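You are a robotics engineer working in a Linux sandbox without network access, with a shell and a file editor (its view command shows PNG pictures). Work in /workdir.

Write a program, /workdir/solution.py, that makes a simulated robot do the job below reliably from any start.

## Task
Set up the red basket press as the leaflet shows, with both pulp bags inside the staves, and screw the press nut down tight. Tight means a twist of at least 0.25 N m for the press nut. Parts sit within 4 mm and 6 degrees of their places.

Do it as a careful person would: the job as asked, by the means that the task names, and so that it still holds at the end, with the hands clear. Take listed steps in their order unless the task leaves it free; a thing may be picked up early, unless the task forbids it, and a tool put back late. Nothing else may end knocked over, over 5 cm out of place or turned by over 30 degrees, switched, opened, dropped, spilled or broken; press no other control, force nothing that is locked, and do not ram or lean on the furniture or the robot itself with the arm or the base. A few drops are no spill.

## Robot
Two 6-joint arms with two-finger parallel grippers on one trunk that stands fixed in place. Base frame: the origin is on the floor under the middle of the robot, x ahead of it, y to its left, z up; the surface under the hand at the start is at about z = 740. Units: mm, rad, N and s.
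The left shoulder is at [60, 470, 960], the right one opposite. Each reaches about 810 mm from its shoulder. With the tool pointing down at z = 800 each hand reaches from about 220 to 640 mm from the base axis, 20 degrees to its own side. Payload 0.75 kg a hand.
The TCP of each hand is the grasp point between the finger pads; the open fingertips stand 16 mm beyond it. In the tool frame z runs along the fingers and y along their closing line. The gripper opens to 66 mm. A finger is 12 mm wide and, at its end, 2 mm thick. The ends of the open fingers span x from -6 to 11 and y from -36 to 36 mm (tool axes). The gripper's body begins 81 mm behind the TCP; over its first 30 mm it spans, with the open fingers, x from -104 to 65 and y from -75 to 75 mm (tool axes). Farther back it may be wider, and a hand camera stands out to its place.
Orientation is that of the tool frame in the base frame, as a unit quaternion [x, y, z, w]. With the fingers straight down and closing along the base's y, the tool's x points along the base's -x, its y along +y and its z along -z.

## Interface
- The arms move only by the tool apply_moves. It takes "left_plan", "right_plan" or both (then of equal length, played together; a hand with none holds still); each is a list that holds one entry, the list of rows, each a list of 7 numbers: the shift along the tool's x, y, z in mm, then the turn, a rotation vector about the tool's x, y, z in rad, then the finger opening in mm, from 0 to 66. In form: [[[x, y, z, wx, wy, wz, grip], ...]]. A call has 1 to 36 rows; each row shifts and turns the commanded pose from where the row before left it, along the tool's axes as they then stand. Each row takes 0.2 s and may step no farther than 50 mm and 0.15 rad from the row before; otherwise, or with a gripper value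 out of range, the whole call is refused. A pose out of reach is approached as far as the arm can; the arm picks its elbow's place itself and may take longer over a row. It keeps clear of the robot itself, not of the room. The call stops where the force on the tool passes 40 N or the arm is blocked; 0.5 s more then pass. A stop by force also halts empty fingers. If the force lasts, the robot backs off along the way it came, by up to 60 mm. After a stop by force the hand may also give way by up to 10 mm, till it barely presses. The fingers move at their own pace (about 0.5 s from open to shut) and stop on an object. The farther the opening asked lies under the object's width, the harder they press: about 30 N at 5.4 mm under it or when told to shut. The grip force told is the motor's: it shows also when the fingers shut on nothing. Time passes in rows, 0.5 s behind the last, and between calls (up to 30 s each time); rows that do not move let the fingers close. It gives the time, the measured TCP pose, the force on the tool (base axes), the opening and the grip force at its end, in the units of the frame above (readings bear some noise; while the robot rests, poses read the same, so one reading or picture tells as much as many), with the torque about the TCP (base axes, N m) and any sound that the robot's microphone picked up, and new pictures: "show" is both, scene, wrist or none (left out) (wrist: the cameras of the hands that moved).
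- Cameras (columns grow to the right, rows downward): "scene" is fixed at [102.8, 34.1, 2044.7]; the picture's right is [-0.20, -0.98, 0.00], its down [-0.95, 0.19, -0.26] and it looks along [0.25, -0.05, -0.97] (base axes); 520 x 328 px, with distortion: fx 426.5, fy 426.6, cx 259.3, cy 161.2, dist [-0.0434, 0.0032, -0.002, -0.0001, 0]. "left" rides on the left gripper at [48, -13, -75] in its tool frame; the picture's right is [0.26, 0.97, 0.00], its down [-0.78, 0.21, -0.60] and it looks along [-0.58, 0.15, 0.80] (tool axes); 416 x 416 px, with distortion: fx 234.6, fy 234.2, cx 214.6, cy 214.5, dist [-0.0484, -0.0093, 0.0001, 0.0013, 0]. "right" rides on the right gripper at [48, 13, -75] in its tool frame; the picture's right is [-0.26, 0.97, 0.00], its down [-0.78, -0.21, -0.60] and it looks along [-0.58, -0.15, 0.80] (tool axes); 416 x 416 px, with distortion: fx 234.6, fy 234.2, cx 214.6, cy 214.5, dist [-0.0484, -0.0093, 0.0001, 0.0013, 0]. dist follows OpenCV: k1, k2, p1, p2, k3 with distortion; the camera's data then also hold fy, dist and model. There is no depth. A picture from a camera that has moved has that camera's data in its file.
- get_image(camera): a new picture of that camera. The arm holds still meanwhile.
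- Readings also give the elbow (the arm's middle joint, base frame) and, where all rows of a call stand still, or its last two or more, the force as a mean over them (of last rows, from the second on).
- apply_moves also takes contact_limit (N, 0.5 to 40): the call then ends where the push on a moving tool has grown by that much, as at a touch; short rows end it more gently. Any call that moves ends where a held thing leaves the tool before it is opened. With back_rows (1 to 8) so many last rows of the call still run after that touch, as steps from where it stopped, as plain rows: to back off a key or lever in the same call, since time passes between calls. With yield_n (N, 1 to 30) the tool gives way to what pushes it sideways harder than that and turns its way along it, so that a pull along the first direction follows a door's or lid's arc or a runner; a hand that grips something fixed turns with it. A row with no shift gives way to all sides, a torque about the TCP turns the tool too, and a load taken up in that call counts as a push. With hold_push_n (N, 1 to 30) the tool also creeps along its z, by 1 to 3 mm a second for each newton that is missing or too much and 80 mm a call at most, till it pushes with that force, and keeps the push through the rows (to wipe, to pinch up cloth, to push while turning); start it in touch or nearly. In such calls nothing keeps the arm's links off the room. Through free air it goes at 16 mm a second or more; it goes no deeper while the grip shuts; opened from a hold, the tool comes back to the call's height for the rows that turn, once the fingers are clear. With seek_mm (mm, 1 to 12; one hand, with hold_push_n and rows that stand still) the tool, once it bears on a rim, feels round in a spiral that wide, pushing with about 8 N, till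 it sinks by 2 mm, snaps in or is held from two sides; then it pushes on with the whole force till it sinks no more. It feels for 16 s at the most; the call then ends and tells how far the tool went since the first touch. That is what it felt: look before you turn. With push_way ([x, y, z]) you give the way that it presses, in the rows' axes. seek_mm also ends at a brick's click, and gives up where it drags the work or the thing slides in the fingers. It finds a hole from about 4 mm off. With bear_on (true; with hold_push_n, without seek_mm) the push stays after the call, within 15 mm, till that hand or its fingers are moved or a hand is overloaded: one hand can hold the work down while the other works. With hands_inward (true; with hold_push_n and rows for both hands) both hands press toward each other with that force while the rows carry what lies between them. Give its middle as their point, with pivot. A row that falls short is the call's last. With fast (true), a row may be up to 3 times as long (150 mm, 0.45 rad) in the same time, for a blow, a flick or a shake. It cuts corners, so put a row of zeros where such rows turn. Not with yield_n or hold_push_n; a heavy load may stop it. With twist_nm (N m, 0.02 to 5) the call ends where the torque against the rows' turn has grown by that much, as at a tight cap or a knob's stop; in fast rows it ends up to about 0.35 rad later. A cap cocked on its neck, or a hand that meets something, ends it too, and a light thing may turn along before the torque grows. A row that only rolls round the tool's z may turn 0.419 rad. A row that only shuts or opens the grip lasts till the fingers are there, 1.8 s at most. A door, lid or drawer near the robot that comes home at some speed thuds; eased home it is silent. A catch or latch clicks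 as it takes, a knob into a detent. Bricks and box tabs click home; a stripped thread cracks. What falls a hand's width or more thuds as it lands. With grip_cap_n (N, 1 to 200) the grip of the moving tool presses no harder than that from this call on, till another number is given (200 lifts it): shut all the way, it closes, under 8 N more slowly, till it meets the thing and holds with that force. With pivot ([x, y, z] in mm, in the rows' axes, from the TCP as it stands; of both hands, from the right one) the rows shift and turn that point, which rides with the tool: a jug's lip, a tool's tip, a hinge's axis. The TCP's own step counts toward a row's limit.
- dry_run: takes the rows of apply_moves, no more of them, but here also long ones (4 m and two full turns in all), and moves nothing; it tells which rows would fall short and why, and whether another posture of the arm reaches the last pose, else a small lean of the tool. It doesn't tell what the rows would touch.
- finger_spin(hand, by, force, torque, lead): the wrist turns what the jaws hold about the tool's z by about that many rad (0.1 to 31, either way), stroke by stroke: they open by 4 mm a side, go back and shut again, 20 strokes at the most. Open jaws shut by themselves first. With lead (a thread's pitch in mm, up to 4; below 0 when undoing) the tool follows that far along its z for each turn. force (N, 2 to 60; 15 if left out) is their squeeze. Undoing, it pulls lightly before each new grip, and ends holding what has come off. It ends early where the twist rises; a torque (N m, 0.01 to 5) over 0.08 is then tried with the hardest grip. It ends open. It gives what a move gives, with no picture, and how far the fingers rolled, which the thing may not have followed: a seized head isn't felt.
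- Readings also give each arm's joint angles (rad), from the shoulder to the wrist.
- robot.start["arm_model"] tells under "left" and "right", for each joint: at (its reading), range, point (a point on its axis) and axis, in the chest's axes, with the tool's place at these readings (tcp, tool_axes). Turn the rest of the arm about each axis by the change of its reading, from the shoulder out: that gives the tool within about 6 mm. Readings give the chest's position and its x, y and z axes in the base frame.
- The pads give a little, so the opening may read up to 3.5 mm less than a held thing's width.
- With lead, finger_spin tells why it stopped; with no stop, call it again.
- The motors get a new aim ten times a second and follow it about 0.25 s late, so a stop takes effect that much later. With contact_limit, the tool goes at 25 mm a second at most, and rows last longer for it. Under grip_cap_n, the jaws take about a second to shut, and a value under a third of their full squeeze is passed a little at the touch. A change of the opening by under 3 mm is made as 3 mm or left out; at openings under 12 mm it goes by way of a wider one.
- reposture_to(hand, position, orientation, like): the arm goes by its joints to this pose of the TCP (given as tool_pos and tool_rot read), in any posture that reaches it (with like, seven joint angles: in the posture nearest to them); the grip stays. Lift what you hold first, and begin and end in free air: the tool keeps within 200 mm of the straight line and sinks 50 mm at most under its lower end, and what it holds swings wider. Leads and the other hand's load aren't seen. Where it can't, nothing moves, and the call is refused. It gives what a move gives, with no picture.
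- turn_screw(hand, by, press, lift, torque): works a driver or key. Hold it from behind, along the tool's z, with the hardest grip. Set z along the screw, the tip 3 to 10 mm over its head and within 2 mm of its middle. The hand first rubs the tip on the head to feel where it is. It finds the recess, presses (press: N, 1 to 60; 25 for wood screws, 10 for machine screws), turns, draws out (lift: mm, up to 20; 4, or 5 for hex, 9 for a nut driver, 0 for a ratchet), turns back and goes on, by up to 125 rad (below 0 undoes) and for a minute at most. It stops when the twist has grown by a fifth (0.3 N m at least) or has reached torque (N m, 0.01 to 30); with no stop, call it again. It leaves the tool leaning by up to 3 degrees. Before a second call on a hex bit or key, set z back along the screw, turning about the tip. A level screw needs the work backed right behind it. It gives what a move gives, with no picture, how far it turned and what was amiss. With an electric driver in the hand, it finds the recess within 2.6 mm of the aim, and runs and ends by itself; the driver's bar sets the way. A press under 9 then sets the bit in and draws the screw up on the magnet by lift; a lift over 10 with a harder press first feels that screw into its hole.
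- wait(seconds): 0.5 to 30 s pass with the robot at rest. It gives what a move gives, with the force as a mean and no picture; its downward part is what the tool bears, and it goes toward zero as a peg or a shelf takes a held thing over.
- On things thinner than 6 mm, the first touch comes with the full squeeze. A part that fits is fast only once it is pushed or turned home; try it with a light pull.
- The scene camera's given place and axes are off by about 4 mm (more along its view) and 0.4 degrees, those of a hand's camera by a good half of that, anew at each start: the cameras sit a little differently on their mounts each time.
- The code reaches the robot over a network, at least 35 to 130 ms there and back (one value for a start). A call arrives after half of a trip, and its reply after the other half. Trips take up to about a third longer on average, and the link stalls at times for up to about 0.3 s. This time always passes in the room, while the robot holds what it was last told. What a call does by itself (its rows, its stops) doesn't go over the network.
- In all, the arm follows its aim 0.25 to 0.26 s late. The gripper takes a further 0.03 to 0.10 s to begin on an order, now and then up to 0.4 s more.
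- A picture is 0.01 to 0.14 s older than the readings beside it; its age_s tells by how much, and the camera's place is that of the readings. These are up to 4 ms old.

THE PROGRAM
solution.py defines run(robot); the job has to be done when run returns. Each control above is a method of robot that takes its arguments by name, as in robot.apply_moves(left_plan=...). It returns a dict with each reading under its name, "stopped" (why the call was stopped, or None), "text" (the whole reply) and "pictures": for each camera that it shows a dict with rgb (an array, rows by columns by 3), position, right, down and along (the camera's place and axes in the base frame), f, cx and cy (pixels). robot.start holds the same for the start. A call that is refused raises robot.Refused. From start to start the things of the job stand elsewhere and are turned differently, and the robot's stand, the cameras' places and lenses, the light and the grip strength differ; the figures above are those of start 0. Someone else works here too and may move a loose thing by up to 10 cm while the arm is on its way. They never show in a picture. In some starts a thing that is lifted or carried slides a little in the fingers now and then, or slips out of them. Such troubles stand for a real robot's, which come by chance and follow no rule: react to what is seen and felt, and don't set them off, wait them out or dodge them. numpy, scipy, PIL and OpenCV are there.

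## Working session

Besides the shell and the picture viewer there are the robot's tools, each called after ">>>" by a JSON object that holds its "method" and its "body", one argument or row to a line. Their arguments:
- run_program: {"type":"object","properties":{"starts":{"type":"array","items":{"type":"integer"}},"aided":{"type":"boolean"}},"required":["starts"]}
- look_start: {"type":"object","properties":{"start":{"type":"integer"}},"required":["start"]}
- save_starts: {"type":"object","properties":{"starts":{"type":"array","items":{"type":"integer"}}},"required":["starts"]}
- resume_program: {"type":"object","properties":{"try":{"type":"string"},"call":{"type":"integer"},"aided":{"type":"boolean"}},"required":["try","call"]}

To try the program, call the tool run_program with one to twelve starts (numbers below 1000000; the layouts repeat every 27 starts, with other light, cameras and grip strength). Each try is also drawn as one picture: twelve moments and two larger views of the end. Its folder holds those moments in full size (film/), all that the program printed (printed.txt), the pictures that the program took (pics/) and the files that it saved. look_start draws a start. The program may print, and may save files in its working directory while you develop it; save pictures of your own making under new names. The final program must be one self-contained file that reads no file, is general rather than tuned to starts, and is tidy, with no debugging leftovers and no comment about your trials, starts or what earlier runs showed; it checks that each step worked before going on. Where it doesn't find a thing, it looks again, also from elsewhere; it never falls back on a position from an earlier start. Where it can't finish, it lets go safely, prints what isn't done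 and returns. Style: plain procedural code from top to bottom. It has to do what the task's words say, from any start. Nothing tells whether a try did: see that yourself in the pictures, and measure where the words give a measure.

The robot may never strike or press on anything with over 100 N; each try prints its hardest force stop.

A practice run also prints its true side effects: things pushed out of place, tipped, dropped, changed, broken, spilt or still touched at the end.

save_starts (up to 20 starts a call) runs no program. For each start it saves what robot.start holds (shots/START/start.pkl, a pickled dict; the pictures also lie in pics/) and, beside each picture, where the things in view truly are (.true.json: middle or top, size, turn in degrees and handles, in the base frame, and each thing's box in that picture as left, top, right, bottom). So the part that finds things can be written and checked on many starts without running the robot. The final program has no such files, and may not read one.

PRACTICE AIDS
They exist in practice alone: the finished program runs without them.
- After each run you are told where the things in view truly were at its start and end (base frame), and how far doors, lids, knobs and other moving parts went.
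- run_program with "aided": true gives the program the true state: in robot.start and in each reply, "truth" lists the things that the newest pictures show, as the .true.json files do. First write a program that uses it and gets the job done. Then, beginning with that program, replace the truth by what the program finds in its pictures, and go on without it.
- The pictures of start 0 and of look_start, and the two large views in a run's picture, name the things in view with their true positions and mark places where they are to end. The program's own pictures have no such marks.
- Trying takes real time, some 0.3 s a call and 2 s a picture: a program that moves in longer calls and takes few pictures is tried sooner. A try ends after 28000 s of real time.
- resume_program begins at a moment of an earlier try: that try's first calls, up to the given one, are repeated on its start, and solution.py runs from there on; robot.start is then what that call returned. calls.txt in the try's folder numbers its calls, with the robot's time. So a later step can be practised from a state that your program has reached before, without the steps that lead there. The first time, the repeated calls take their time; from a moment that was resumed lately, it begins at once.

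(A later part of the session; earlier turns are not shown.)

```bash
cd /workdir; cat dev/src/3_vision.py dev/src/4_search.py
```

```text
# ---------------------------------------------------------------- what is believed, and how firmly

# A thing (or camera) has a pose in its parent's frame and six places in the covariance. An arm has twelve:
# the fixed offsets of its joint readings, and a slack that changes as it moves.
THINGS, ARMS, NOW = {}, {}, {}
JOINT_OFFSETS = np.array([1.2, 0.7, 0.7, 3.5, 2, 3.5]) * DEG
JOINT_SLACK = np.array([1, 1, 1.5, 3, 3, 3]) * 1e-3


def frame(name):
    """The pose of a hand, camera or thing, and how its twist depends on the filter's errors."""
    J = np.zeros((6, len(NOW['cov'])))
    if name == 'table':
        return np.eye(4), J
    if name in ARMS:
        arm = ARMS[name]
        q = arm['q'] + arm['offset'] + arm['slack']
        J[:, arm['at']] = np.tile(jacobian(name, q), 2)
        return forward(name, q), J
    thing = THINGS[name]
    T, J = frame(thing['parent'])
    J = adjoint(inverse(thing['T'])) @ J
    J[:, thing['at']] += np.eye(6)
    return T @ thing['T'], J


def where(name):
    if name == 'table':
        return np.eye(4)
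    if name in ARMS:
        return forward(name, ARMS[name]['q'] + ARMS[name]['offset'] + ARMS[name]['slack'])
    return where(THINGS[name]['parent']) @ THINGS[name]['T']


def new_places(sd):
    n = len(NOW['cov'])
    NOW['cov'] = np.pad(NOW['cov'], (0, len(sd)))
    NOW['cov'][n:, n:] = np.diag(np.square(sd))
    return slice(n, n + len(sd))


def spread(sd, about=np.eye(4)):
    """The covariance of a thing's twist, from deviations along the axes of a frame on it."""
    A = adjoint(about) * sd
    return A @ A.T


def put(name, parent, T, cov):
    """Believes afresh that the thing has this pose in its parent's frame."""
    if name not in THINGS:
        THINGS[name] = dict(kind=name.split()[0], at=new_places(np.zeros(6)))
    at = THINGS[name]['at']
    THINGS[name].update(parent=parent, T=T, lost=False)
    NOW['cov'][at, :] = NOW['cov'][:, at] = 0
    NOW['cov'][at, at] = cov


def forget(name):
    THINGS[name]['lost'] = True


def loosen(name, cov):
    at = THINGS[name]['at']
    NOW['cov'][at, at] += cov


def relative(name, to):
    """The pose of a thing in another frame, and how it depends on the filter's errors."""
    (T, J), (To, Jo) = frame(name), frame(to)
    T = inverse(To) @ T
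    return T, J - adjoint(inverse(T)) @ Jo


def correct(H, information, pull, noise):
    """The Kalman step for evidence on the twist H x, given as information and gradient."""
    PH = NOW['cov'] @ H.T
    gain = inverse(np.eye(6) + information @ (H @ PH + noise))
    x = PH @ gain @ pull
    cov = NOW['cov'] - PH @ gain @ information @ PH.T
    NOW['cov'] = (cov + cov.T) / 2
    for arm in ARMS.values():
        arm['offset'] = arm['offset'] + x[arm['at']][:6]
        arm['slack'] = arm['slack'] + x[arm['at']][6:]
    for thing in THINGS.values():
        thing['T'] = thing['T'] @ from_twist(x[thing['at']])


def note_readings(reply):
    """Takes in the readings of a reply; the slack is forgotten as far as the arm has moved."""
    NOW['reply'] = reply
    for hand, arm in ARMS.items():
        q = solve_joints(hand, pose(Rotation.from_quat(reply[hand + '_tool_rot']).as_matrix(), reply[hand + '_tool_pos']))
        kept = np.exp(-np.abs(q - arm['q']).max() / 0.6)
        at = slice(arm['at'].start + 6, arm['at'].stop)
        NOW['cov'][at, :] *= kept
        NOW['cov'][:, at] *= kept
        NOW['cov'][at, at] += np.diag(JOINT_SLACK ** 2 * (1 - kept ** 2))
        arm.update(q=q, slack=arm['slack'] * kept, gap=reply[hand + '_finger_gap'])


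def camera_pose(picture):
    u, _, v = np.linalg.svd(np.array([picture['right'], picture['down'], picture['along']]).T)
    return pose(u @ v, picture['position'])


def begin_beliefs(start):
    THINGS.clear()
    NOW.update(cov=np.zeros((0, 0)), lens={})
    for hand in HANDS:
        ARMS[hand] = dict(at=new_places(np.r_[JOINT_OFFSETS, JOINT_SLACK]), q=np.zeros(6), offset=np.zeros(6), slack=np.zeros(6))
    note_readings(start)
    for name, picture in start['pictures'].items():
        parent = name if name in HANDS else 'table'
        sd = [2.5, 2.5, 4.5, 0.005, 0.005, 0.005] if name in HANDS else [4, 4, 9, 0.008, 0.008, 0.008]
        put('camera ' + name, parent, inverse(where(parent)) @ camera_pose(picture), spread(sd))
        NOW['lens'][name] = dict(picture, rgb=None, size=picture['rgb'].shape[1::-1])


def parts(but=()):
    return [name for name, thing in THINGS.items() if thing['kind'] in KINDS and not thing['lost'] and name not in but]


def kind_of(name):
    return KINDS[name.split()[0]]


def children(name):
    return [child for child in parts() if THINGS[child]['parent'] == name]


def middle_of(name):
    return apply(where(name), kind_of(name)['middle'])


# ---------------------------------------------------------------- pictures and what they should show

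def view_of(name, picture):
    """A picture with the camera's pose and the arms as they stand now."""
    rgb = picture['rgb'].astype(np.float32)
    return dict(picture, name=name, rgb=rgb, size=rgb.shape[1::-1], camera=where('camera ' + name), arms=arm_quads(),
                linear=cv2.GaussianBlur(((rgb + 8) / 263) ** 2.2, (0, 0), 0.5))


def pixels(lens, X):
    """Where points in the camera's frame show in its picture."""
    k1, k2, p1, p2, k3 = lens['dist']
    x, y = X[..., 0] / np.maximum(X[..., 2], 1), X[..., 1] / np.maximum(X[..., 2], 1)
    r2 = np.minimum(x * x + y * y, 2.2)
    g = 1 + r2 * (k1 + r2 * (k2 + r2 * k3))
    return np.stack([lens['f'] * (x * g + 2 * p1 * x * y + p2 * (r2 + 2 * x * x)) + lens['cx'],
                     lens['fy'] * (y * g + p1 * (r2 + 2 * y * y) + 2 * p2 * x * y) + lens['cy']], -1)


def in_picture(lens, uv, border=3):
    return (uv > border).all(-1) & (uv < np.array(lens['size']) - 1 - border).all(-1)


def arm_quads(hands=HANDS):
    quads = []
    for hand in hands:
        arm = ARMS[hand]
        frames = link_poses(hand, arm['q'] + arm['offset'])
        quads += [apply(where(hand), hand_quads(arm['gap'])), apply(frames[0], box(-50, 50, -55, 55, -130, 30)),
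                  apply(frames[1], box(-25, 60, -45, 45, -20, 325)), apply(frames[2], box(-30, 30, -45, 45, -25, 310))]
    return np.concatenate(quads)


def backdrop(view, but=()):
    """Faces and colours of the arms and of all known parts."""
    shapes = [(apply(where(name), kind_of(name)['mesh']['quads']), kind_of(name)['mesh']['colour']) for name in parts(but)]
    return [np.concatenate(a) for a in zip((view['arms'], np.tile(BLACK, (len(view['arms']), 1))), *shapes)]


def cast(eye, rays, quads, colours):
    """The distance and the colour that each ray meets."""
    V = quads - eye
    N = normals(quads)
    offset = (N * V[:, 0]).sum(1)
    axis = unit(rays.mean(0))
    centre = V.mean(1)
    width = np.arcsin(np.minimum(norm(V - centre[:, None], axis=2).max(1) / norm(centre, axis=1), 1))
    near = np.arccos(np.clip(unit(centre) @ axis, -1, 1)) < np.arccos(min((rays @ axis).min(), 1)) + width * (1 + (width > 1.5))
    facing = np.flatnonzero((offset < 0) & near)
    distance = np.where(rays[:, 2] < -1e-3, (TABLE - eye[2]) / np.minimum(rays[:, 2], -1e-3), 5e3)
    face = np.full(len(rays), -1)
    walls, r = np.cross(np.roll(V[facing], -1, 1), V[facing]).astype(np.float32), rays.astype(np.float32)
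    i, j = np.nonzero((r @ walls[:, 0].T >= 0) & (r @ walls[:, 2].T >= 0))
    hit = ((r[i] * walls[j, 1]).sum(1) >= 0) & ((r[i] * walls[j, 3]).sum(1) >= 0)
    i, j = i[hit], facing[j[hit]]
    far = offset[j] / np.minimum((rays[i] * N[j]).sum(1), -1e-9)
    order = np.argsort(-far)
    order = order[far[order] < distance[i[order]]]
    distance[i[order]], face[i[order]] = far[order], j[order]
    return distance, np.where(face[:, None] < 0, WOOD, colours[face])


def edge_samples(lens, shape, T, others, most=500, border=3):
    """Points on the edges of a mesh that the camera should see, with the step of colour across each."""
    eye = lens['camera'][:3, 3]
    local_eye = apply(inverse(T), eye)
    a, b = shape['ends'][:, 0], shape['ends'][:, 1]
    front = ((local_eye - a)[:, None] * shape['sides']).sum(2) > 0
    sight = (a + b) / 2 - local_eye
    length = norm(np.cross(b - a, unit(sight)), axis=1) / norm(sight, axis=1) * lens['f']
    length *= np.where(shape['sharp'], front.any(1), front[:, 0] != front[:, 1])
    count = np.diff(np.r_[0, np.floor(np.cumsum(length) / max(2.5, length.sum() / most) + 0.5)]).astype(int)
    e = np.repeat(np.arange(len(a)), count)
    t = (np.arange(len(e)) - np.repeat(np.cumsum(count) - count, count) + 0.5) / count[e]
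    points = a[e] + (b - a)[e] * t[:, None]
    seen = inverse(lens['camera']) @ T
    uv = pixels(lens, apply(seen, points))
    ok = in_picture(lens, uv, border) & (apply(seen, points)[:, 2] > 10)
    if ok.sum() < 6:
        return None
    e, points, uv = e[ok], points[ok], uv[ok]
    along = unit(b - a)[e]
    across = unit(pixels(lens, apply(seen, points + 0.2 * along)) - uv)[:, ::-1] * [-1, 1]
    side = unit(np.cross(points - local_eye, along))
    side *= np.sign(((pixels(lens, apply(seen, points + 0.2 * side)) - uv) * across).sum(1))[:, None]
    rays = np.concatenate([unit(points - local_eye) + side * k / lens['f'] for k in (-0.15, 0.15, -1.3, 1.3)]) @ T[:3, :3].T
    met, colour = cast(eye, unit(rays), np.r_[others[0], apply(T, shape['quads'])], np.r_[others[1], shape['colour']])
    met, colour = met.reshape(4, -1), np.log(colour.reshape(4, -1, 3) + 20)
    step = colour[3] - colour[2]
    ok = ((met[:2].min(0) > norm(points - local_eye, axis=1) * 0.996 - 2.5) & (norm(step, axis=1) > 0.12)
          & (norm(colour[1] - colour[0] - step, axis=1) < 0.4))
    if ok.sum() < 6:
        return None
    points, uv = points[ok], uv[ok]
    moves = np.r_[np.eye(3)[:, None] + 0 * points, np.cross(np.eye(3)[:, None], points)]
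    motion = np.moveaxis(pixels(lens, apply(seen, points + 1e-4 * moves)) - uv, 0, 2) / 1e-4
    return dict(points=points, uv=uv, across=across[ok], step=unit(step[ok]), trust=shape['trust'][e[ok]], motion=motion,
                share=ok.sum() / count.sum())


def edge_peaks(view, samples, reach):
    """Offsets and strengths of the strongest edges across each sample."""
    offsets = np.arange(-reach - 0.5, reach + 0.51, 0.5)
    across = samples['across']
    profile = 0
    for k in (-1, 0, 1):
        at = ((samples['uv'] + k * across[:, ::-1] * [1, -1])[:, None] + offsets[:, None] * across[:, None]).astype(np.float32)
        profile = profile + cv2.remap(view['linear'], at[..., 0], at[..., 1], cv2.INTER_CUBIC, borderMode=cv2.BORDER_REPLICATE) / 3
    mean = profile.mean(1, keepdims=True) + 0.02
    slope = (profile[:, 2:] - profile[:, :-2]) / mean / 2.2
    strength = np.maximum((slope * samples['step'][:, None]).sum(2), 0.3 * norm(slope, axis=2))
    gain = (mean / (cv2.blur(profile, (9, 1))[:, 2:-2] + 0.02)).mean(2)
    a, b, c = strength[:, :-2], strength[:, 1:-1], strength[:, 2:]
    height = np.where((b >= a) & (b > c), b, 0) * gain
    best = np.arange(len(b))[:, None], np.argsort(-height, 1)[:, :4]
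    return offsets[2:-2][best[1]] + 0.25 * (a - c)[best] / np.minimum((a - 2 * b + c)[best], -1e-9) * (height[best] > 0), height[best]


def gradients(view, blur):
    """The relative change of each colour along the columns and rows, with a blank border of 80 px."""
    if blur not in view:
        soft = cv2.GaussianBlur(view['rgb'], (0, 0), blur)
        g = np.stack(np.gradient(soft, axis=(1, 0)), 2) / (cv2.GaussianBlur(soft, (0, 0), 2) + 20)[:, :, None]
        view[blur] = np.pad(g.reshape(g.shape[:2] + (6,)) * np.float32(blur / 0.12), ((80, 80), (80, 80), (0, 0)))
    return view[blur]


def edge_filters(samples, keep):
    return (samples['across'][keep][:, :, None] * samples['step'][keep][:, None]).reshape(-1, 6).astype(np.float32)


def coarse_twist(view, samples, cov):
    """The likeliest twist within the prior, by drawing ever closer round the best draws."""
    keep = slice(None, None, len(samples['uv']) // 150 + 1)
    motion, filters, trust = samples['motion'][keep], edge_filters(samples, keep), samples['trust'][keep]
    values, vectors = np.linalg.eigh(cov)
    root = vectors * np.sqrt(np.maximum(values, 0))
    motion = (motion @ root).astype(np.float32)
    reach = np.sqrt((motion ** 2).sum((1, 2)).mean())
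    draws = RANDOM.normal(size=(int(np.clip(150 * reach, 300, 4000)), 6)) * 1.3
    width = min(reach / 3, 4.0)
    while True:
        G = gradients(view, 2.0 if width > 2 else 1.2)
        at = np.rint(samples['uv'][keep][..., None] + motion @ draws.T.astype(np.float32) + 80).astype(int)
        response = G[np.clip(at[:, 1], 0, G.shape[0] - 1), np.clip(at[:, 0], 0, G.shape[1] - 1)] @ filters[:, :, None]
        score = trust @ np.tanh(np.maximum(response[..., 0], 0)) / trust.sum() - 0.004 * (draws ** 2).sum(1)
        best = draws[np.argsort(-score)[:12]]
        if width < 0.7:
            return root @ best[0]
        flat = motion.reshape(-1, 6)
        steps = np.linalg.cholesky(inverse(flat.T @ flat / len(motion) / (0.6 * width) ** 2 + 2 * np.eye(6)))
        draws = np.r_[best, np.repeat(best, 40, 0) + RANDOM.normal(size=(480, 6)) @ steps.T]
        width *= 0.65


def fit_edges(view, shape, T, cov, others):
    """Fits a mesh to the picture near the pose T. Gives the twist, the evidence and the match (0 to 1)."""
    samples = edge_samples(view, shape, T, others)
    if samples is None:
        return None
    x = np.zeros(6)
    if np.einsum('nij,jk,nik->n', samples['motion'], cov, samples['motion']).mean() > 1.5 ** 2:
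        x = coarse_twist(view, samples, cov)
    for reach, widths in ((5, (2, 1.5, 1.2, 1)), (3, (1, 0.8, 0.7, 0.7))):
        samples = edge_samples(view, shape, T @ from_twist(x), others, 900)
        if samples is None:
            return None
        offsets, heights = edge_peaks(view, samples, reach)
        J = np.einsum('ni,nij->nj', samples['across'], samples['motion'])
        offsets = offsets + (J @ x)[:, None]
        merit = heights ** 2 / (heights ** 2 + 0.12 ** 2) * np.sqrt(heights / (heights.max(1, keepdims=True) + 1e-9))
        for width in widths:
            like = merit * np.exp(-0.5 * ((offsets - (J @ x)[:, None]) / width) ** 2)
            total = like.sum(1)
            found = total / (total + 0.15)
            weight = found * samples['trust'] / width ** 2 / 3
            information, pull = J.T @ (J * weight[:, None]), J.T @ (weight * (like * offsets).sum(1) / (total + 1e-12))
            scaled = np.linalg.solve(np.eye(6) + information @ cov, pull)
            x = cov @ scaled
    return dict(twist=x, information=information, pull=pull, match=np.average(found, weights=samples['trust']),
                surprise=x @ scaled, count=len(found), share=samples['share'], uv=samples['uv'])


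def shape_of(name):
    """The mesh to look for, and the parts in it: the rack is seen together with its staves."""
    if name != 'rack':
        return kind_of(name)['mesh'], [name]
    staves = [THINGS[s]['T'] for s in children(name)] if name in THINGS else RACK_SLOTS
    return merged([(KINDS['rack']['mesh'], np.eye(4))] + [(KINDS['stave']['mesh'], T) for T in staves]), [name] + children(name)


def measure(view, name, doubt=0.0):
    """Fits a known part in a picture, allowing it this much further covariance, and changes no belief."""
    camera = 'camera ' + view['name']
    H = relative(name, camera)[1]
    shape, members = shape_of(name)
    noise = spread([0.1, 0.1, 0.1, 0.001, 0.001, 0.001])
    view.update(camera=where(camera), arms=arm_quads())
    fit = fit_edges(view, shape, where(name), H @ NOW['cov'] @ H.T + noise + doubt, backdrop(view, members))
    if fit is not None:
        fit.update(name=name, H=H, doubt=doubt, noise=noise + np.diag((0.04 * fit['twist']) ** 2))
    trace_fit(view, name, fit)  #D
    return fit


def convincing(fit, match=0.55):
    return fit is not None and fit['count'] >= 20 and fit['match'] > match + 0.1 * (fit['count'] < 40) and fit['surprise'] < 30


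def accept(fit):
    loosen(fit['name'], fit['doubt'])
    correct(fit['H'], fit['information'], fit['pull'], fit['noise'])


def observe(view, name, doubt=0.0):
    """Updates the beliefs from the part's edges, if they are where they should be."""
    fit = measure(view, name, doubt)
    if convincing(fit):
        accept(fit)
    return convincing(fit)


# ---------------------------------------------------------------- finding a part from scratch

WORKSPACE = (245, 790, -530, 450)
ON_TABLE = np.array([1, 1, 0.02, 2e-4, 2e-4, 0])
UPRIGHT = {'washer': shift(z=17)}
NOTHING = [np.zeros((0, 4, 3)), np.zeros((0, 3))]


def tones(rgb):
    """Brightness and two colour ratios, each scaled by how much it may vary on one material."""
    r, g, b = np.moveaxis(np.log(np.asarray(rgb, np.float32) + 12), -1, 0)
    return np.stack([g / 0.5, (r - g) / 0.16, (g - b) / 0.2], -1)


def balanced_tones(view):
    """The picture's tones, shifted so that the table has its usual ones."""
    if 'tones' not in view:
        x, y = combinations(np.arange(280, 700, 8.0), np.arange(-500, 500, 8.0))
        uv = pixels(view, apply(inverse(view['camera']), np.c_[x, y, np.full(len(x), TABLE)]))
        u, v = uv[in_picture(view, uv)].astype(int).T
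        seen = tones(view['rgb'])
        table = seen[v, u]
        table = table[np.abs(table - tones(WOOD))[:, 1:].max(1) < 1.6]
        view['tones'] = seen + (tones(WOOD) - np.median(table, 0) if len(table) > 50 else 0)
    return view['tones']


def colour_share(view, shape, T, others):
    """How well the mesh, and the table round it, explain the colours of the picture (0 to 1)."""
    eye = view['camera'][:3, 3]
    quads = apply(T, shape['quads'])
    area = norm(np.cross(quads[:, 2] - quads[:, 0], quads[:, 3] - quads[:, 1]), axis=1)
    area *= np.maximum((unit(eye - quads.mean(1)) * normals(quads)).sum(1), 0)
    points = np.einsum('nk,nkj->nj', RANDOM.dirichlet(np.ones(4), 200), quads[RANDOM.choice(len(quads), 200, p=area / area.sum())])
    low, high = quads.min((0, 1))[:2], quads.max((0, 1))[:2]
    points = np.r_[points, level((low + high) / 2 + circle(1, 40) * ((high - low) * 0.6 + 12), TABLE)]
    uv = pixels(view, apply(inverse(view['camera']), points))
    met, colour = cast(eye, unit(points - eye), np.r_[others[0], quads], np.r_[others[1], shape['colour']])
    ok = in_picture(view, uv) & (met > norm(points - eye, axis=1) - 1)
    u, v = np.rint(uv[ok]).astype(int).T
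    alike = np.exp(-0.25 * ((balanced_tones(view)[v, u] - tones(colour[ok])) ** 2).sum(1))
    own, round_it = np.split(alike, [ok[:200].sum()])
    return own.mean() * min(1, (round_it.sum() + 2) / (len(round_it) + 2) / 0.5) if len(own) > 10 else 0.0


def edge_maps(view):
    """For each of 12 directions, how much the picture has an edge across it there or close by."""
    if 'maps' not in view:
        G = gradients(view, 0.9)[79:-79, 79:-79]
        maps = [norm(G[..., :3] * np.cos(a) + G[..., 3:] * np.sin(a), axis=2) for a in np.arange(12) * PI / 12]
        maps = [np.tanh(1.5 * np.maximum(m - 1.3 * maps[k - 6], 0)).astype(np.float32) for k, m in enumerate(maps)]
        view['maps'] = np.array([cv2.blur(cv2.dilate(m, np.ones((2, 2))), (2, 2), anchor=(0, 0)) for m in maps])
    return view['maps']


def covered(view, quads):
    """The pixels that these faces cover."""
    X = apply(inverse(view['camera']), quads)
    X = X[(X[..., 2].min(1) > 4) & ((normals(X) * X[:, 0]).sum(1) < 0)]
    mask = np.zeros(view['size'][::-1], np.uint8)
    for quad in np.clip(pixels(view, X), -3e3, 3e3).astype(np.int32):
        cv2.fillConvexPoly(mask, quad, 1)
    return mask


def likely_poses(view, name, rest, area, count):
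    """Poses on the table at which the part's edges would lie best on those of the picture."""
    kind, (shape, members) = kind_of(name), shape_of(name)
    hidden = np.pad(cv2.dilate(covered(view, backdrop(view, members + ['stand'])[0]), np.ones((3, 3))), 1, constant_values=1)
    maps = np.where(hidden, np.float32(0.15), edge_maps(view))
    period = kind['period'] if rest[2, 2] > 0.9 else 2 * PI
    yaws = {'base': [0], 'leaflet': [-0.26, 0.26], 'rack': [-0.52, 0, 0.52]}.get(name, np.arange(0, period or 0.1, PI / 6))
    middle = apply(rest, kind['middle']) * [1, 1, 0]
    centred = shift(*-middle) @ rest
    centre = [(area[0] + area[1]) / 2, (area[2] + area[3]) / 2, TABLE]
    step = np.clip(1.5 * min(norm(centre - view['camera'][:3, 3]), 1.3 * (view['camera'][2, 3] - TABLE)) / view['f'], 2, 5)
    turns = int(np.ceil(0.25 * kind['radius'] / step)) if period else 1
    xs, ys = [np.linspace(a, b, 2 * int(np.ceil((b - a) / step / 30)) + 1) for a, b in (area[:2], area[2:])]
    dx, dy, turn = combinations(*[np.arange(a[0] - a[1], a[1] - a[0], step) for a in (xs, ys)], ((np.arange(turns) + 0.5) / turns - 0.5) * PI / 6)
    moves = np.c_[dx, dy, 0 * dx, 0 * dx, 0 * dx, turn].T.astype(np.float32)
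    found = []
    for x, y, yaw in zip(*combinations(xs[1::2], ys[1::2], yaws)):
        T = shift(x, y, TABLE)
        samples = edge_samples(view, shape, T @ spin('z', yaw) @ centred, NOTHING, 60 if kind['radius'] < 60 else 200, border=-60)
        if samples is None:
            continue
        motion = samples['motion'] @ adjoint(inverse(spin('z', yaw) @ centred))
        at = (samples['uv'][..., None].astype(np.float32) + 1.5 + motion.astype(np.float32) @ moves).astype(np.int32)
        across = np.rint(np.arctan2(samples['across'][:, 1], samples['across'][:, 0]) * 12 / PI).astype(int) % 12
        score = samples['trust'] @ maps[across[:, None], np.clip(at[:, 1], 0, maps.shape[1] - 1), np.clip(at[:, 0], 0, maps.shape[2] - 1)]
        for _ in range(2):
            k = score.argmax()
            found.append((score[k] / samples['trust'].sum(), x + dx[k], y + dy[k], yaw + turn[k]))
            score[np.hypot(dx - dx[k], dy - dy[k]) < 25] = 0
    chosen = []
    for entry in sorted(found, reverse=True):
        if len(chosen) < count and sum(np.hypot(entry[1] - c[1], entry[2] - c[2]) < 25 for c in chosen) < 2:
            chosen.append(entry)
    return [shift(x, y, TABLE) @ spin('z', yaw) @ centred for _, x, y, yaw in chosen]


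def table_spread(name, T, sd, turn):
    """The covariance of a part that can only slide and turn on the table."""
    about = inverse(T) @ shift(*apply(T, kind_of(name)['middle']))
    return spread(ON_TABLE * sd + [0, 0, 0, 0, 0, turn * (kind_of(name)['period'] > 0)], about)


def search(views, name, area=WORKSPACE, rests=None, count=8):
    """The place in the area that the pictures together favour for the part: (merit, pose), or (0, None)."""
    shape, members = shape_of(name)
    others = [backdrop(view, members + ['stand']) for view in views]
    best = 0, None
    for first in views:
        for T in [T for rest in rests or [UPRIGHT.get(name, np.eye(4))] for T in likely_poses(first, name, rest, area, count)]:
            if clearance(apply(T, [kind_of(name)['middle']]), members + ['stand'])[0] < 2:
                continue
            merits, weights = [0], [0.25]
            for view, rest_of_scene in sorted(zip(views, others), key=lambda pair: pair[0] is not first):
                fit = fit_edges(view, shape, T, table_spread(name, T, 3.5, 0.06), rest_of_scene)
                if fit is not None:
                    fitted = T @ from_twist(fit['twist'])
                    merits.append((fit['match'] - 0.35) * colour_share(view, shape, fitted, rest_of_scene) ** 0.5)
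                    weights.append(np.sqrt(min(fit['count'], 120) / 60) * min(1, fit['share'] / 0.4))
                    T = fitted if view is first else T
                    trace_search(view, name, fitted, fit, merits[-1])  #D
                if view is first and merits[-1] < 0.08:
                    break
            if np.average(merits, weights=weights) > best[0]:
                best = np.average(merits, weights=weights), T
    return best
```

```bash
cd /workdir; cat dev/src/5_motion.py dev/src/6_survey.py
```

```text
# ---------------------------------------------------------------- clearance

ROBOT_STAND = dict(solids=[slab(-500, 185, -700, 700, 0, 845)])
for entry in KINDS.values():
    entry['points'] = surface_points(entry['mesh']['quads'], 10) if entry['radius'] < 80 else None


def distance_to(kind, points):
    """The signed distance from points in a part's own frame to its solids."""
    nearest = np.full(len(points), np.inf)
    for low, high, inner, outer, lean in kind['solids']:
        p = apply(spin('y', -lean), points) if lean else points
        r = np.hypot(p[:, 0], p[:, 1])
        d = np.c_[np.maximum(low - p, p - high), np.maximum(r - outer, inner - r)]
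        nearest = np.minimum(nearest, norm(np.maximum(d, 0), axis=1) + np.minimum(d.max(1), 0))
    return nearest


def clearance(points, but=(), reach=70.0):
    """The distance from each point to the table or the nearest part, up to reach."""
    nearest = np.minimum(points[:, 2] - TABLE, reach) if 'table' not in but else np.full(len(points), reach)
    for name in parts(but):
        kind, T = kind_of(name), where(name)
        offset = points - apply(T, kind['middle'])
        near = np.flatnonzero(np.einsum('ij,ij->i', offset, offset) < (kind['radius'] + reach) ** 2)
        if len(near):
            nearest[near] = np.minimum(nearest[near], distance_to(kind, apply(inverse(T), points[near])))
    return nearest


def held_by(hand):
    return next(iter(children(hand)), None)


def true_joints(hand):
    return ARMS[hand]['q'] + ARMS[hand]['offset'] + ARMS[hand]['slack']


def joints_for(hand, T):
    """The joint readings at which the TCP truly has these poses."""
    return solve_joints(hand, T) - ARMS[hand]['offset'] - ARMS[hand]['slack']


def reachable(hand, T):
    return (joint_room(joints_for(hand, T)) > 0) & (solve_joints(hand, T)[..., 2] > LOWEST[2])


def arm_balls(hand, q):
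    """Rough balls over the whole arm for these joint readings: centres and radii."""
    frames = link_poses(hand, q + ARMS[hand]['offset'])
    gap = ARMS[hand]['gap'] / 2
    tool = np.r_[HAND_BALLS, [CAMERA_BALL[hand]], [[6, s * (gap + y), z, r] for s in (1, -1) for y, z, r in
                                                  ((2, 8, 10), (6, -10, 14), (12, -32, 20), (16, -58, 26))]]
    links = [(frames[1], np.array([[0, 0, z, 55.0] for z in (0, 100, 200)])),
             (frames[2], np.array([[0, 0, z, 48.0] for z in (0, 60, 120, 180, 240, 290)])), (frames[6], tool)]
    return np.concatenate([apply(F, b[:, :3]) for F, b in links], -2), np.concatenate([b[:, 3] for _, b in links])


def hand_room(hand, T, gap, but=()):
    """The clearance of the hand at each of these poses."""
    centres, radii = hand_balls(hand, gap)
    return (clearance(apply(T, centres).reshape(-1, 3), but).reshape(len(T), len(radii)) - radii).min(1)


def arm_room(hand, q, but=()):
    """The clearance of the arm and its load from the parts, the stand and the other arm."""
    load = held_by(hand)
    but = (*but, load)
    T = forward(hand, q + ARMS[hand]['offset'] + ARMS[hand]['slack'])
    centres, radii = arm_balls(hand, q)
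    room = np.minimum(hand_room(hand, T, ARMS[hand]['gap'], but),
                      (clearance(centres[:, 3:9].reshape(-1, 3), but, 90).reshape(len(q), -1) - radii[3:9]).min(1))
    if load:
        points = apply(T @ THINGS[load]['T'], kind_of(load)['points'])
        room = np.minimum(room, clearance(points.reshape(-1, 3), but).reshape(len(q), -1).min(1))
        few = points[:, ::len(points[0]) // 16]
        centres, radii = np.concatenate([centres, few], 1), np.r_[radii, np.full(few.shape[1], 8)]
    room = np.minimum(room, (distance_to(ROBOT_STAND, centres[:, 9:].reshape(-1, 3)).reshape(len(q), -1) - radii[9:]).min(1))
    if OTHER[hand] not in but:
        others, sizes = arm_balls(OTHER[hand], ARMS[OTHER[hand]]['q'])
        room = np.minimum(room, (norm(centres[:, :, None] - others, axis=3) - radii[:, None] - sizes).min((1, 2)) - 8)
    return np.minimum(room, (centres[:, 9:, 2] - radii[9:]).min(1) - NOW['unknown up to'])


# ---------------------------------------------------------------- moving an arm

# Roughly how many mm a turn of each joint moves the hand.
LEVERS = np.array([600, 600, 450, 200, 250, 120])


def play(q):
    """How far each joint stops short of its aim, because of its friction."""
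    reach = UPPER_ARM * np.sin(q[1] + CROOK) + FOREARM * np.sin(q[1] + q[2])
    return np.array([3.5, min(1.5 + 0.024 * reach, 13), 9, 2.5, 2.3, 5]) * 1e-3


def send(hand, aims, grip, **options):
    """Sends joint aims as rows and gives the reply."""
    arm = ARMS[hand]
    rows = []
    for aim in aims:
        step = to_twist(inverse(forward(hand, arm['aim'])) @ forward(hand, aim))
        pieces = int(max(norm(step[:3]) / 48, norm(step[3:]) / 0.145) * 1.02) + 1
        poses = forward(hand, np.linspace(arm['aim'], aim, pieces + 1))
        rows += [[*map(float, to_twist(inverse(a) @ b)), float(np.clip(grip, 0, 66))] for a, b in zip(poses, poses[1:])]
        arm.update(aim=aim, grip=grip)
    for first in range(0, len(rows), 36):
        reply = NOW['robot'].apply_moves(**{hand + '_plan': [rows[first:first + 36]]}, **options)
        note_readings(reply)
        trace_move(hand, rows, options, reply)  #D
        if reply['stopped']:
            arm['aim'] = arm['q']
            break
    return reply


def follow(hand, path, step=36.0, grip=None, free=True):
    """Leads the arm through these joint readings, aiming past each by the play; the last step is eased."""
    arm = ARMS[hand]
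    start = q = arm['q']
    lag, aims = arm['aim'] - q, []
    for goal in path:
        change = goal - q
        lag = np.where(np.abs(change) > 5e-4, np.sign(change) * play(goal), np.clip(lag, -play(goal), play(goal)) - change)
        poses = forward(hand, np.linspace(q, goal, 6))
        length = sum(max(norm(v[:3]), norm(v[3:]) * 300) for v in map(to_twist, inverse(poses[:-1]) @ poses[1:]))
        aims += list(np.linspace(q, goal, int(length / step) + 2)[1:] + lag)
        q = goal
    if length > 8:
        aims[-1:] = [aims[-1] - change * f * min(1, step / length) for f in (0.5, 0.2, 0)]
    stopped = send(hand, aims, arm['grip'] if grip is None else grip)['stopped']
    require(not stopped, f'the {hand} arm was {stopped}')
    if free:
        dragged = (step <= 15) & ((arm['q'] - start) * change > 0) & (np.abs(arm['q'] - start) > 2e-3)
        arm['aim'] = arm['q'] + np.where(dragged, lag, np.clip(arm['aim'] - arm['q'], -play(q), play(q)))


def glide(hand, T, step=12.0, **options):
    """Takes the TCP in a straight line to T."""
    start = where(hand)
    v = to_twist(inverse(start) @ T)
    n = int(max(norm(v[:3]), norm(v[3:]) * 150) / 15) + 1
    follow(hand, joints_for(hand, np.array([start @ from_twist(v * t) for t in np.arange(1, n + 1) / n])), step, **options)


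def settle(hand, T, point=PAD, within=1.0, tries=4):
    """Corrects until a point of the tool frame is where the pose T puts it. Gives the miss."""
    for attempt in range(tries + 1):
        miss = apply(T, point) - apply(where(hand), point)
        straight = norm(to_twist(inverse(T) @ where(hand))[3:]) < 0.02
        if attempt == tries or (straight and norm(miss * [1, 1, 0.5]) < within):
            log('   settle', hand, attempt, miss)  #D
            return miss
        glide(hand, shift(*miss) @ where(hand) if straight else T)


def set_grip(hand, opening, **options):
    return send(hand, [ARMS[hand]['aim']] * 2, opening, **options)


def leg_cost(hand, a, b, ends, but):
    """The length of a straight leg in joint space, with a toll where it passes close; infinite if it touches.
    Near the ends of the route, given with their clearances, less room is asked for."""
    q = np.linspace(a, b, int(np.abs(b - a) @ LEVERS / 22) + 2)
    room = arm_room(hand, q, but)
    possible = np.min([clear + np.abs(q - end) @ LEVERS / 9 for end, clear in ends], 0)
    if (room < np.minimum(possible - 3, 10)).any():
        return np.inf
    return len(q) + 3 + np.maximum(np.minimum(possible, 28) - room, 0).sum()


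def waypoints(hand, start, goal, count, but):
    """Clear postures above and beside the straight way."""
    between = start + (goal - start) * np.clip(RANDOM.uniform(-0.7, 1.7, (count, 1)), 0, 1)
    back, side, up = RANDOM.uniform([-0.3, -0.6, 0], [1, 0.6, 1], (count, 3)).T * RANDOM.uniform(60, 100 + count, count)
    away = apply(spin('z', between[:, 0]), np.c_[-back, side, up][:, None])[:, 0]
    q = solve_joints(hand, shift(*away.T) @ forward(hand, between))
    q = np.clip(q, LOWEST, HIGHEST)
    return q[arm_room(hand, q, but) > 15]


def plan_route(hand, goal, but=()):
    """Joint readings that lead clear of everything to the goal, by a roadmap whose legs are checked as needed."""
    nodes, checked, best = np.array([ARMS[hand]['q'], goal]), {}, (np.inf, None)
    ends = list(zip(nodes, arm_room(hand, nodes, but)))
    for count in (2, 40, 120, 250) if ends[1][1] > 0 else ():
        nodes = np.r_[nodes, waypoints(hand, *nodes[:2], count, but)]
        costs = np.abs(nodes[:, None] - nodes) @ LEVERS / 22 + 4
        for _ in range(10 + count // 2):
            for leg, cost in checked.items():
                costs[leg] = cost
            total, before = dijkstra(costs, indices=0, return_predecessors=True)
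            if total[1] >= 0.7 * best[0] - 10:
                break
            route = [1]
            while route[0]:
                route.insert(0, before[route[0]])
            for i, j in zip(route, route[1:]):
                if (i, j) not in checked:
                    checked[i, j] = checked[j, i] = leg_cost(hand, nodes[i], nodes[j], ends, but)
            best = min(best, (sum(checked[leg] for leg in zip(route, route[1:])), list(nodes[route[1:]])), key=lambda b: b[0])
        if best[0] < 30 * count + np.abs(goal - nodes[0]) @ LEVERS / 22:
            break
    return best[1]


def travel(hand, goal, but=(), grip=None):
    """Takes the arm by a clear route to these joint readings, parking the other arm if that is in the way."""
    route = plan_route(hand, goal, but)
    if route is None and not parked(OTHER[hand]):
        park(OTHER[hand])
        route = plan_route(hand, goal, but)
    log('  travel', hand, route and len(route), goal)  #D
    require(route, f'the {hand} arm has no clear way')
    follow(hand, route, grip=grip)


def parking(hand):
    side = 1 if hand == 'left' else -1
    return solve_joints(hand, shift(300, 500 * side, 1090) @ pointing(0.1 * side, 0.2))


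def parked(hand):
    return np.abs(ARMS[hand]['q'] - parking(hand)).max() < 0.1


def park(hand):
    route = None if parked(hand) else plan_route(hand, parking(hand))
    if route:
        follow(hand, route)


# ---------------------------------------------------------------- looking

def look(camera):
    """A new picture; the camera takes its bearings from the parts that stand firm."""
    view = view_of(camera, NOW['robot'].get_image(camera=camera)['pictures'][camera])
    view['bearings'] = [name for name in ('base', 'rack') if name in parts() and observe(view, name)]
    return view


def in_plain_view(hand, T, points, but):
    """The share of these points that the hand's camera would see with the TCP at T."""
    camera = T @ THINGS['camera ' + hand]['T']
    load = held_by(hand)
    quads = [backdrop(dict(arms=arm_quads([OTHER[hand]])), (*but, load))[0], apply(T, hand_quads(ARMS[hand]['gap']))]
    quads = np.concatenate(quads + ([apply(T @ THINGS[load]['T'], kind_of(load)['mesh']['quads'])] if load else []))
    sight = points - camera[:3, 3]
    clear = cast(camera[:3, 3], unit(sight), quads, quads[:, 0])[0] > norm(sight, axis=1) - 6
    return (clear & in_picture(NOW['lens'][hand], pixels(NOW['lens'][hand], apply(inverse(camera), points)), 15)).mean()


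def viewpoint(hand, points, distance, wish=None, but=(), avoid=None):
    """Joints from which the hand's camera sees the points: near the wished (heading, tilt, roll), else near by."""
    target, n = points.mean(0), 1500
    angles = RANDOM.uniform([-1.3, -0.35, -1.2], [1.3, 1.15, 1.2], (n, 3))
    ahead = np.arctan2(*(target - SHOULDER[hand])[1::-1])
    R = pointing(ahead + angles[:, 0], angles[:, 1]) @ spin('z', angles[:, 2])
    far = distance * RANDOM.uniform(0.85, 1.6, n)
    rays = unit(np.c_[RANDOM.uniform(-0.15, 0.15, n), RANDOM.uniform(-0.5, -0.1, n), np.ones(n)]) * far[:, None]
    T = shift(*(target - np.einsum('nij,nj->ni', R[:, :3, :3], apply(THINGS['camera ' + hand]['T'], rays))).T) @ R
    q = joints_for(hand, T)
    cost = 4 * (far / distance - 1) + (np.abs(q - ARMS[hand]['q']) @ [2, 1, 1, 0.5, 0.7, 0.3] if wish is None else 3 * norm(angles - wish, axis=1))
    if avoid is not None:
        cost += 5 * np.maximum(unit(target - (T @ THINGS['camera ' + hand]['T'])[:, :3, 3]) @ avoid - 0.7, 0) / 0.3
    order = [k for k in np.argsort(cost + 1e3 * ~reachable(hand, T))[:150] if reachable(hand, T[k])]
    order = np.array(order, int)[arm_room(hand, q[order]) > 28][:25] if order else []
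    return min(((cost[k] + 12 * (1 - in_plain_view(hand, T[k], points, but)), list(q[k])) for k in order), default=(0, None))[1]


def look_at(hand, points, distance, wish=None, but=(), avoid=None):
    """Brings the hand's camera to bear on the points and takes a picture; None if there is no way to such a place."""
    q = viewpoint(hand, np.array(points, float), distance, wish, but, avoid)
    route = q and plan_route(hand, np.array(q))
    if not route:
        return None
    follow(hand, route)
    return look(hand)


# ---------------------------------------------------------------- the first survey

STAVES = [f'stave {k}' for k in range(12)]
LOOSE = ['hoop', 'plate', 'bag 0', 'bag 1', 'nut', 'washer', 'block']


def patch(x, y, radius, z=TABLE + 20):
    return level(np.r_[circle(radius, 8), [[0, 0]]] + [x, y], z)


def find(views, name, area=WORKSPACE, rests=None, enough=0.15):
    """Searches the pictures for a part and, if it is there, believes it."""
    merit, T = search(views, name, area, rests)
    log('  find', name, round(merit, 2), T if T is None else (T[:3, 3], round(yaw_of(T) / DEG)))  #D
    if merit < enough:
        return False
    put(name, 'table', T, table_spread(name, T, 15, 0.06))
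    if name == 'rack':
        for stave, slot in zip(STAVES, RACK_SLOTS):
            put(stave, 'rack', slot, spread([0.3, 0.3, 0.1, 0.003, 0.003, 0.01]))
    if name == 'washer':
        put('stand', 'table', T @ inverse(UPRIGHT[name]), table_spread('stand', T, 3, 0))
    return True


def survey():
    """Finds the parts and calibrates both arms on the base."""
    for hand in HANDS:
        park(hand)
    scene = look('scene')
    find([scene], 'leaflet', (550, 950, -400, 300))
    for name in ('base', 'rack'):
        if find([scene], name, enough=0.1):
            observe(scene, name)
    views = [scene]
    spots = {'left': [(400, 150)], 'right': [(380, -130), (400, -400), (630, -380)]}
    for hand in HANDS:
        for distance, wish in ((380, (0, 0.2, 0)), (300, (0.7, 0.5, -0.8)), (260, (-0.7, 0.6, 0.8))):
            view = look_at(hand, patch(*where('base')[:2, 3], 90, TABLE + 50), distance, wish, ['base'])
        for spot in spots[hand]:
            view = look_at(hand, patch(*spot, 150), 400, (0, -0.1, 0), parts())
            if view:
                views.append(view)
        park(hand)
    return views
```

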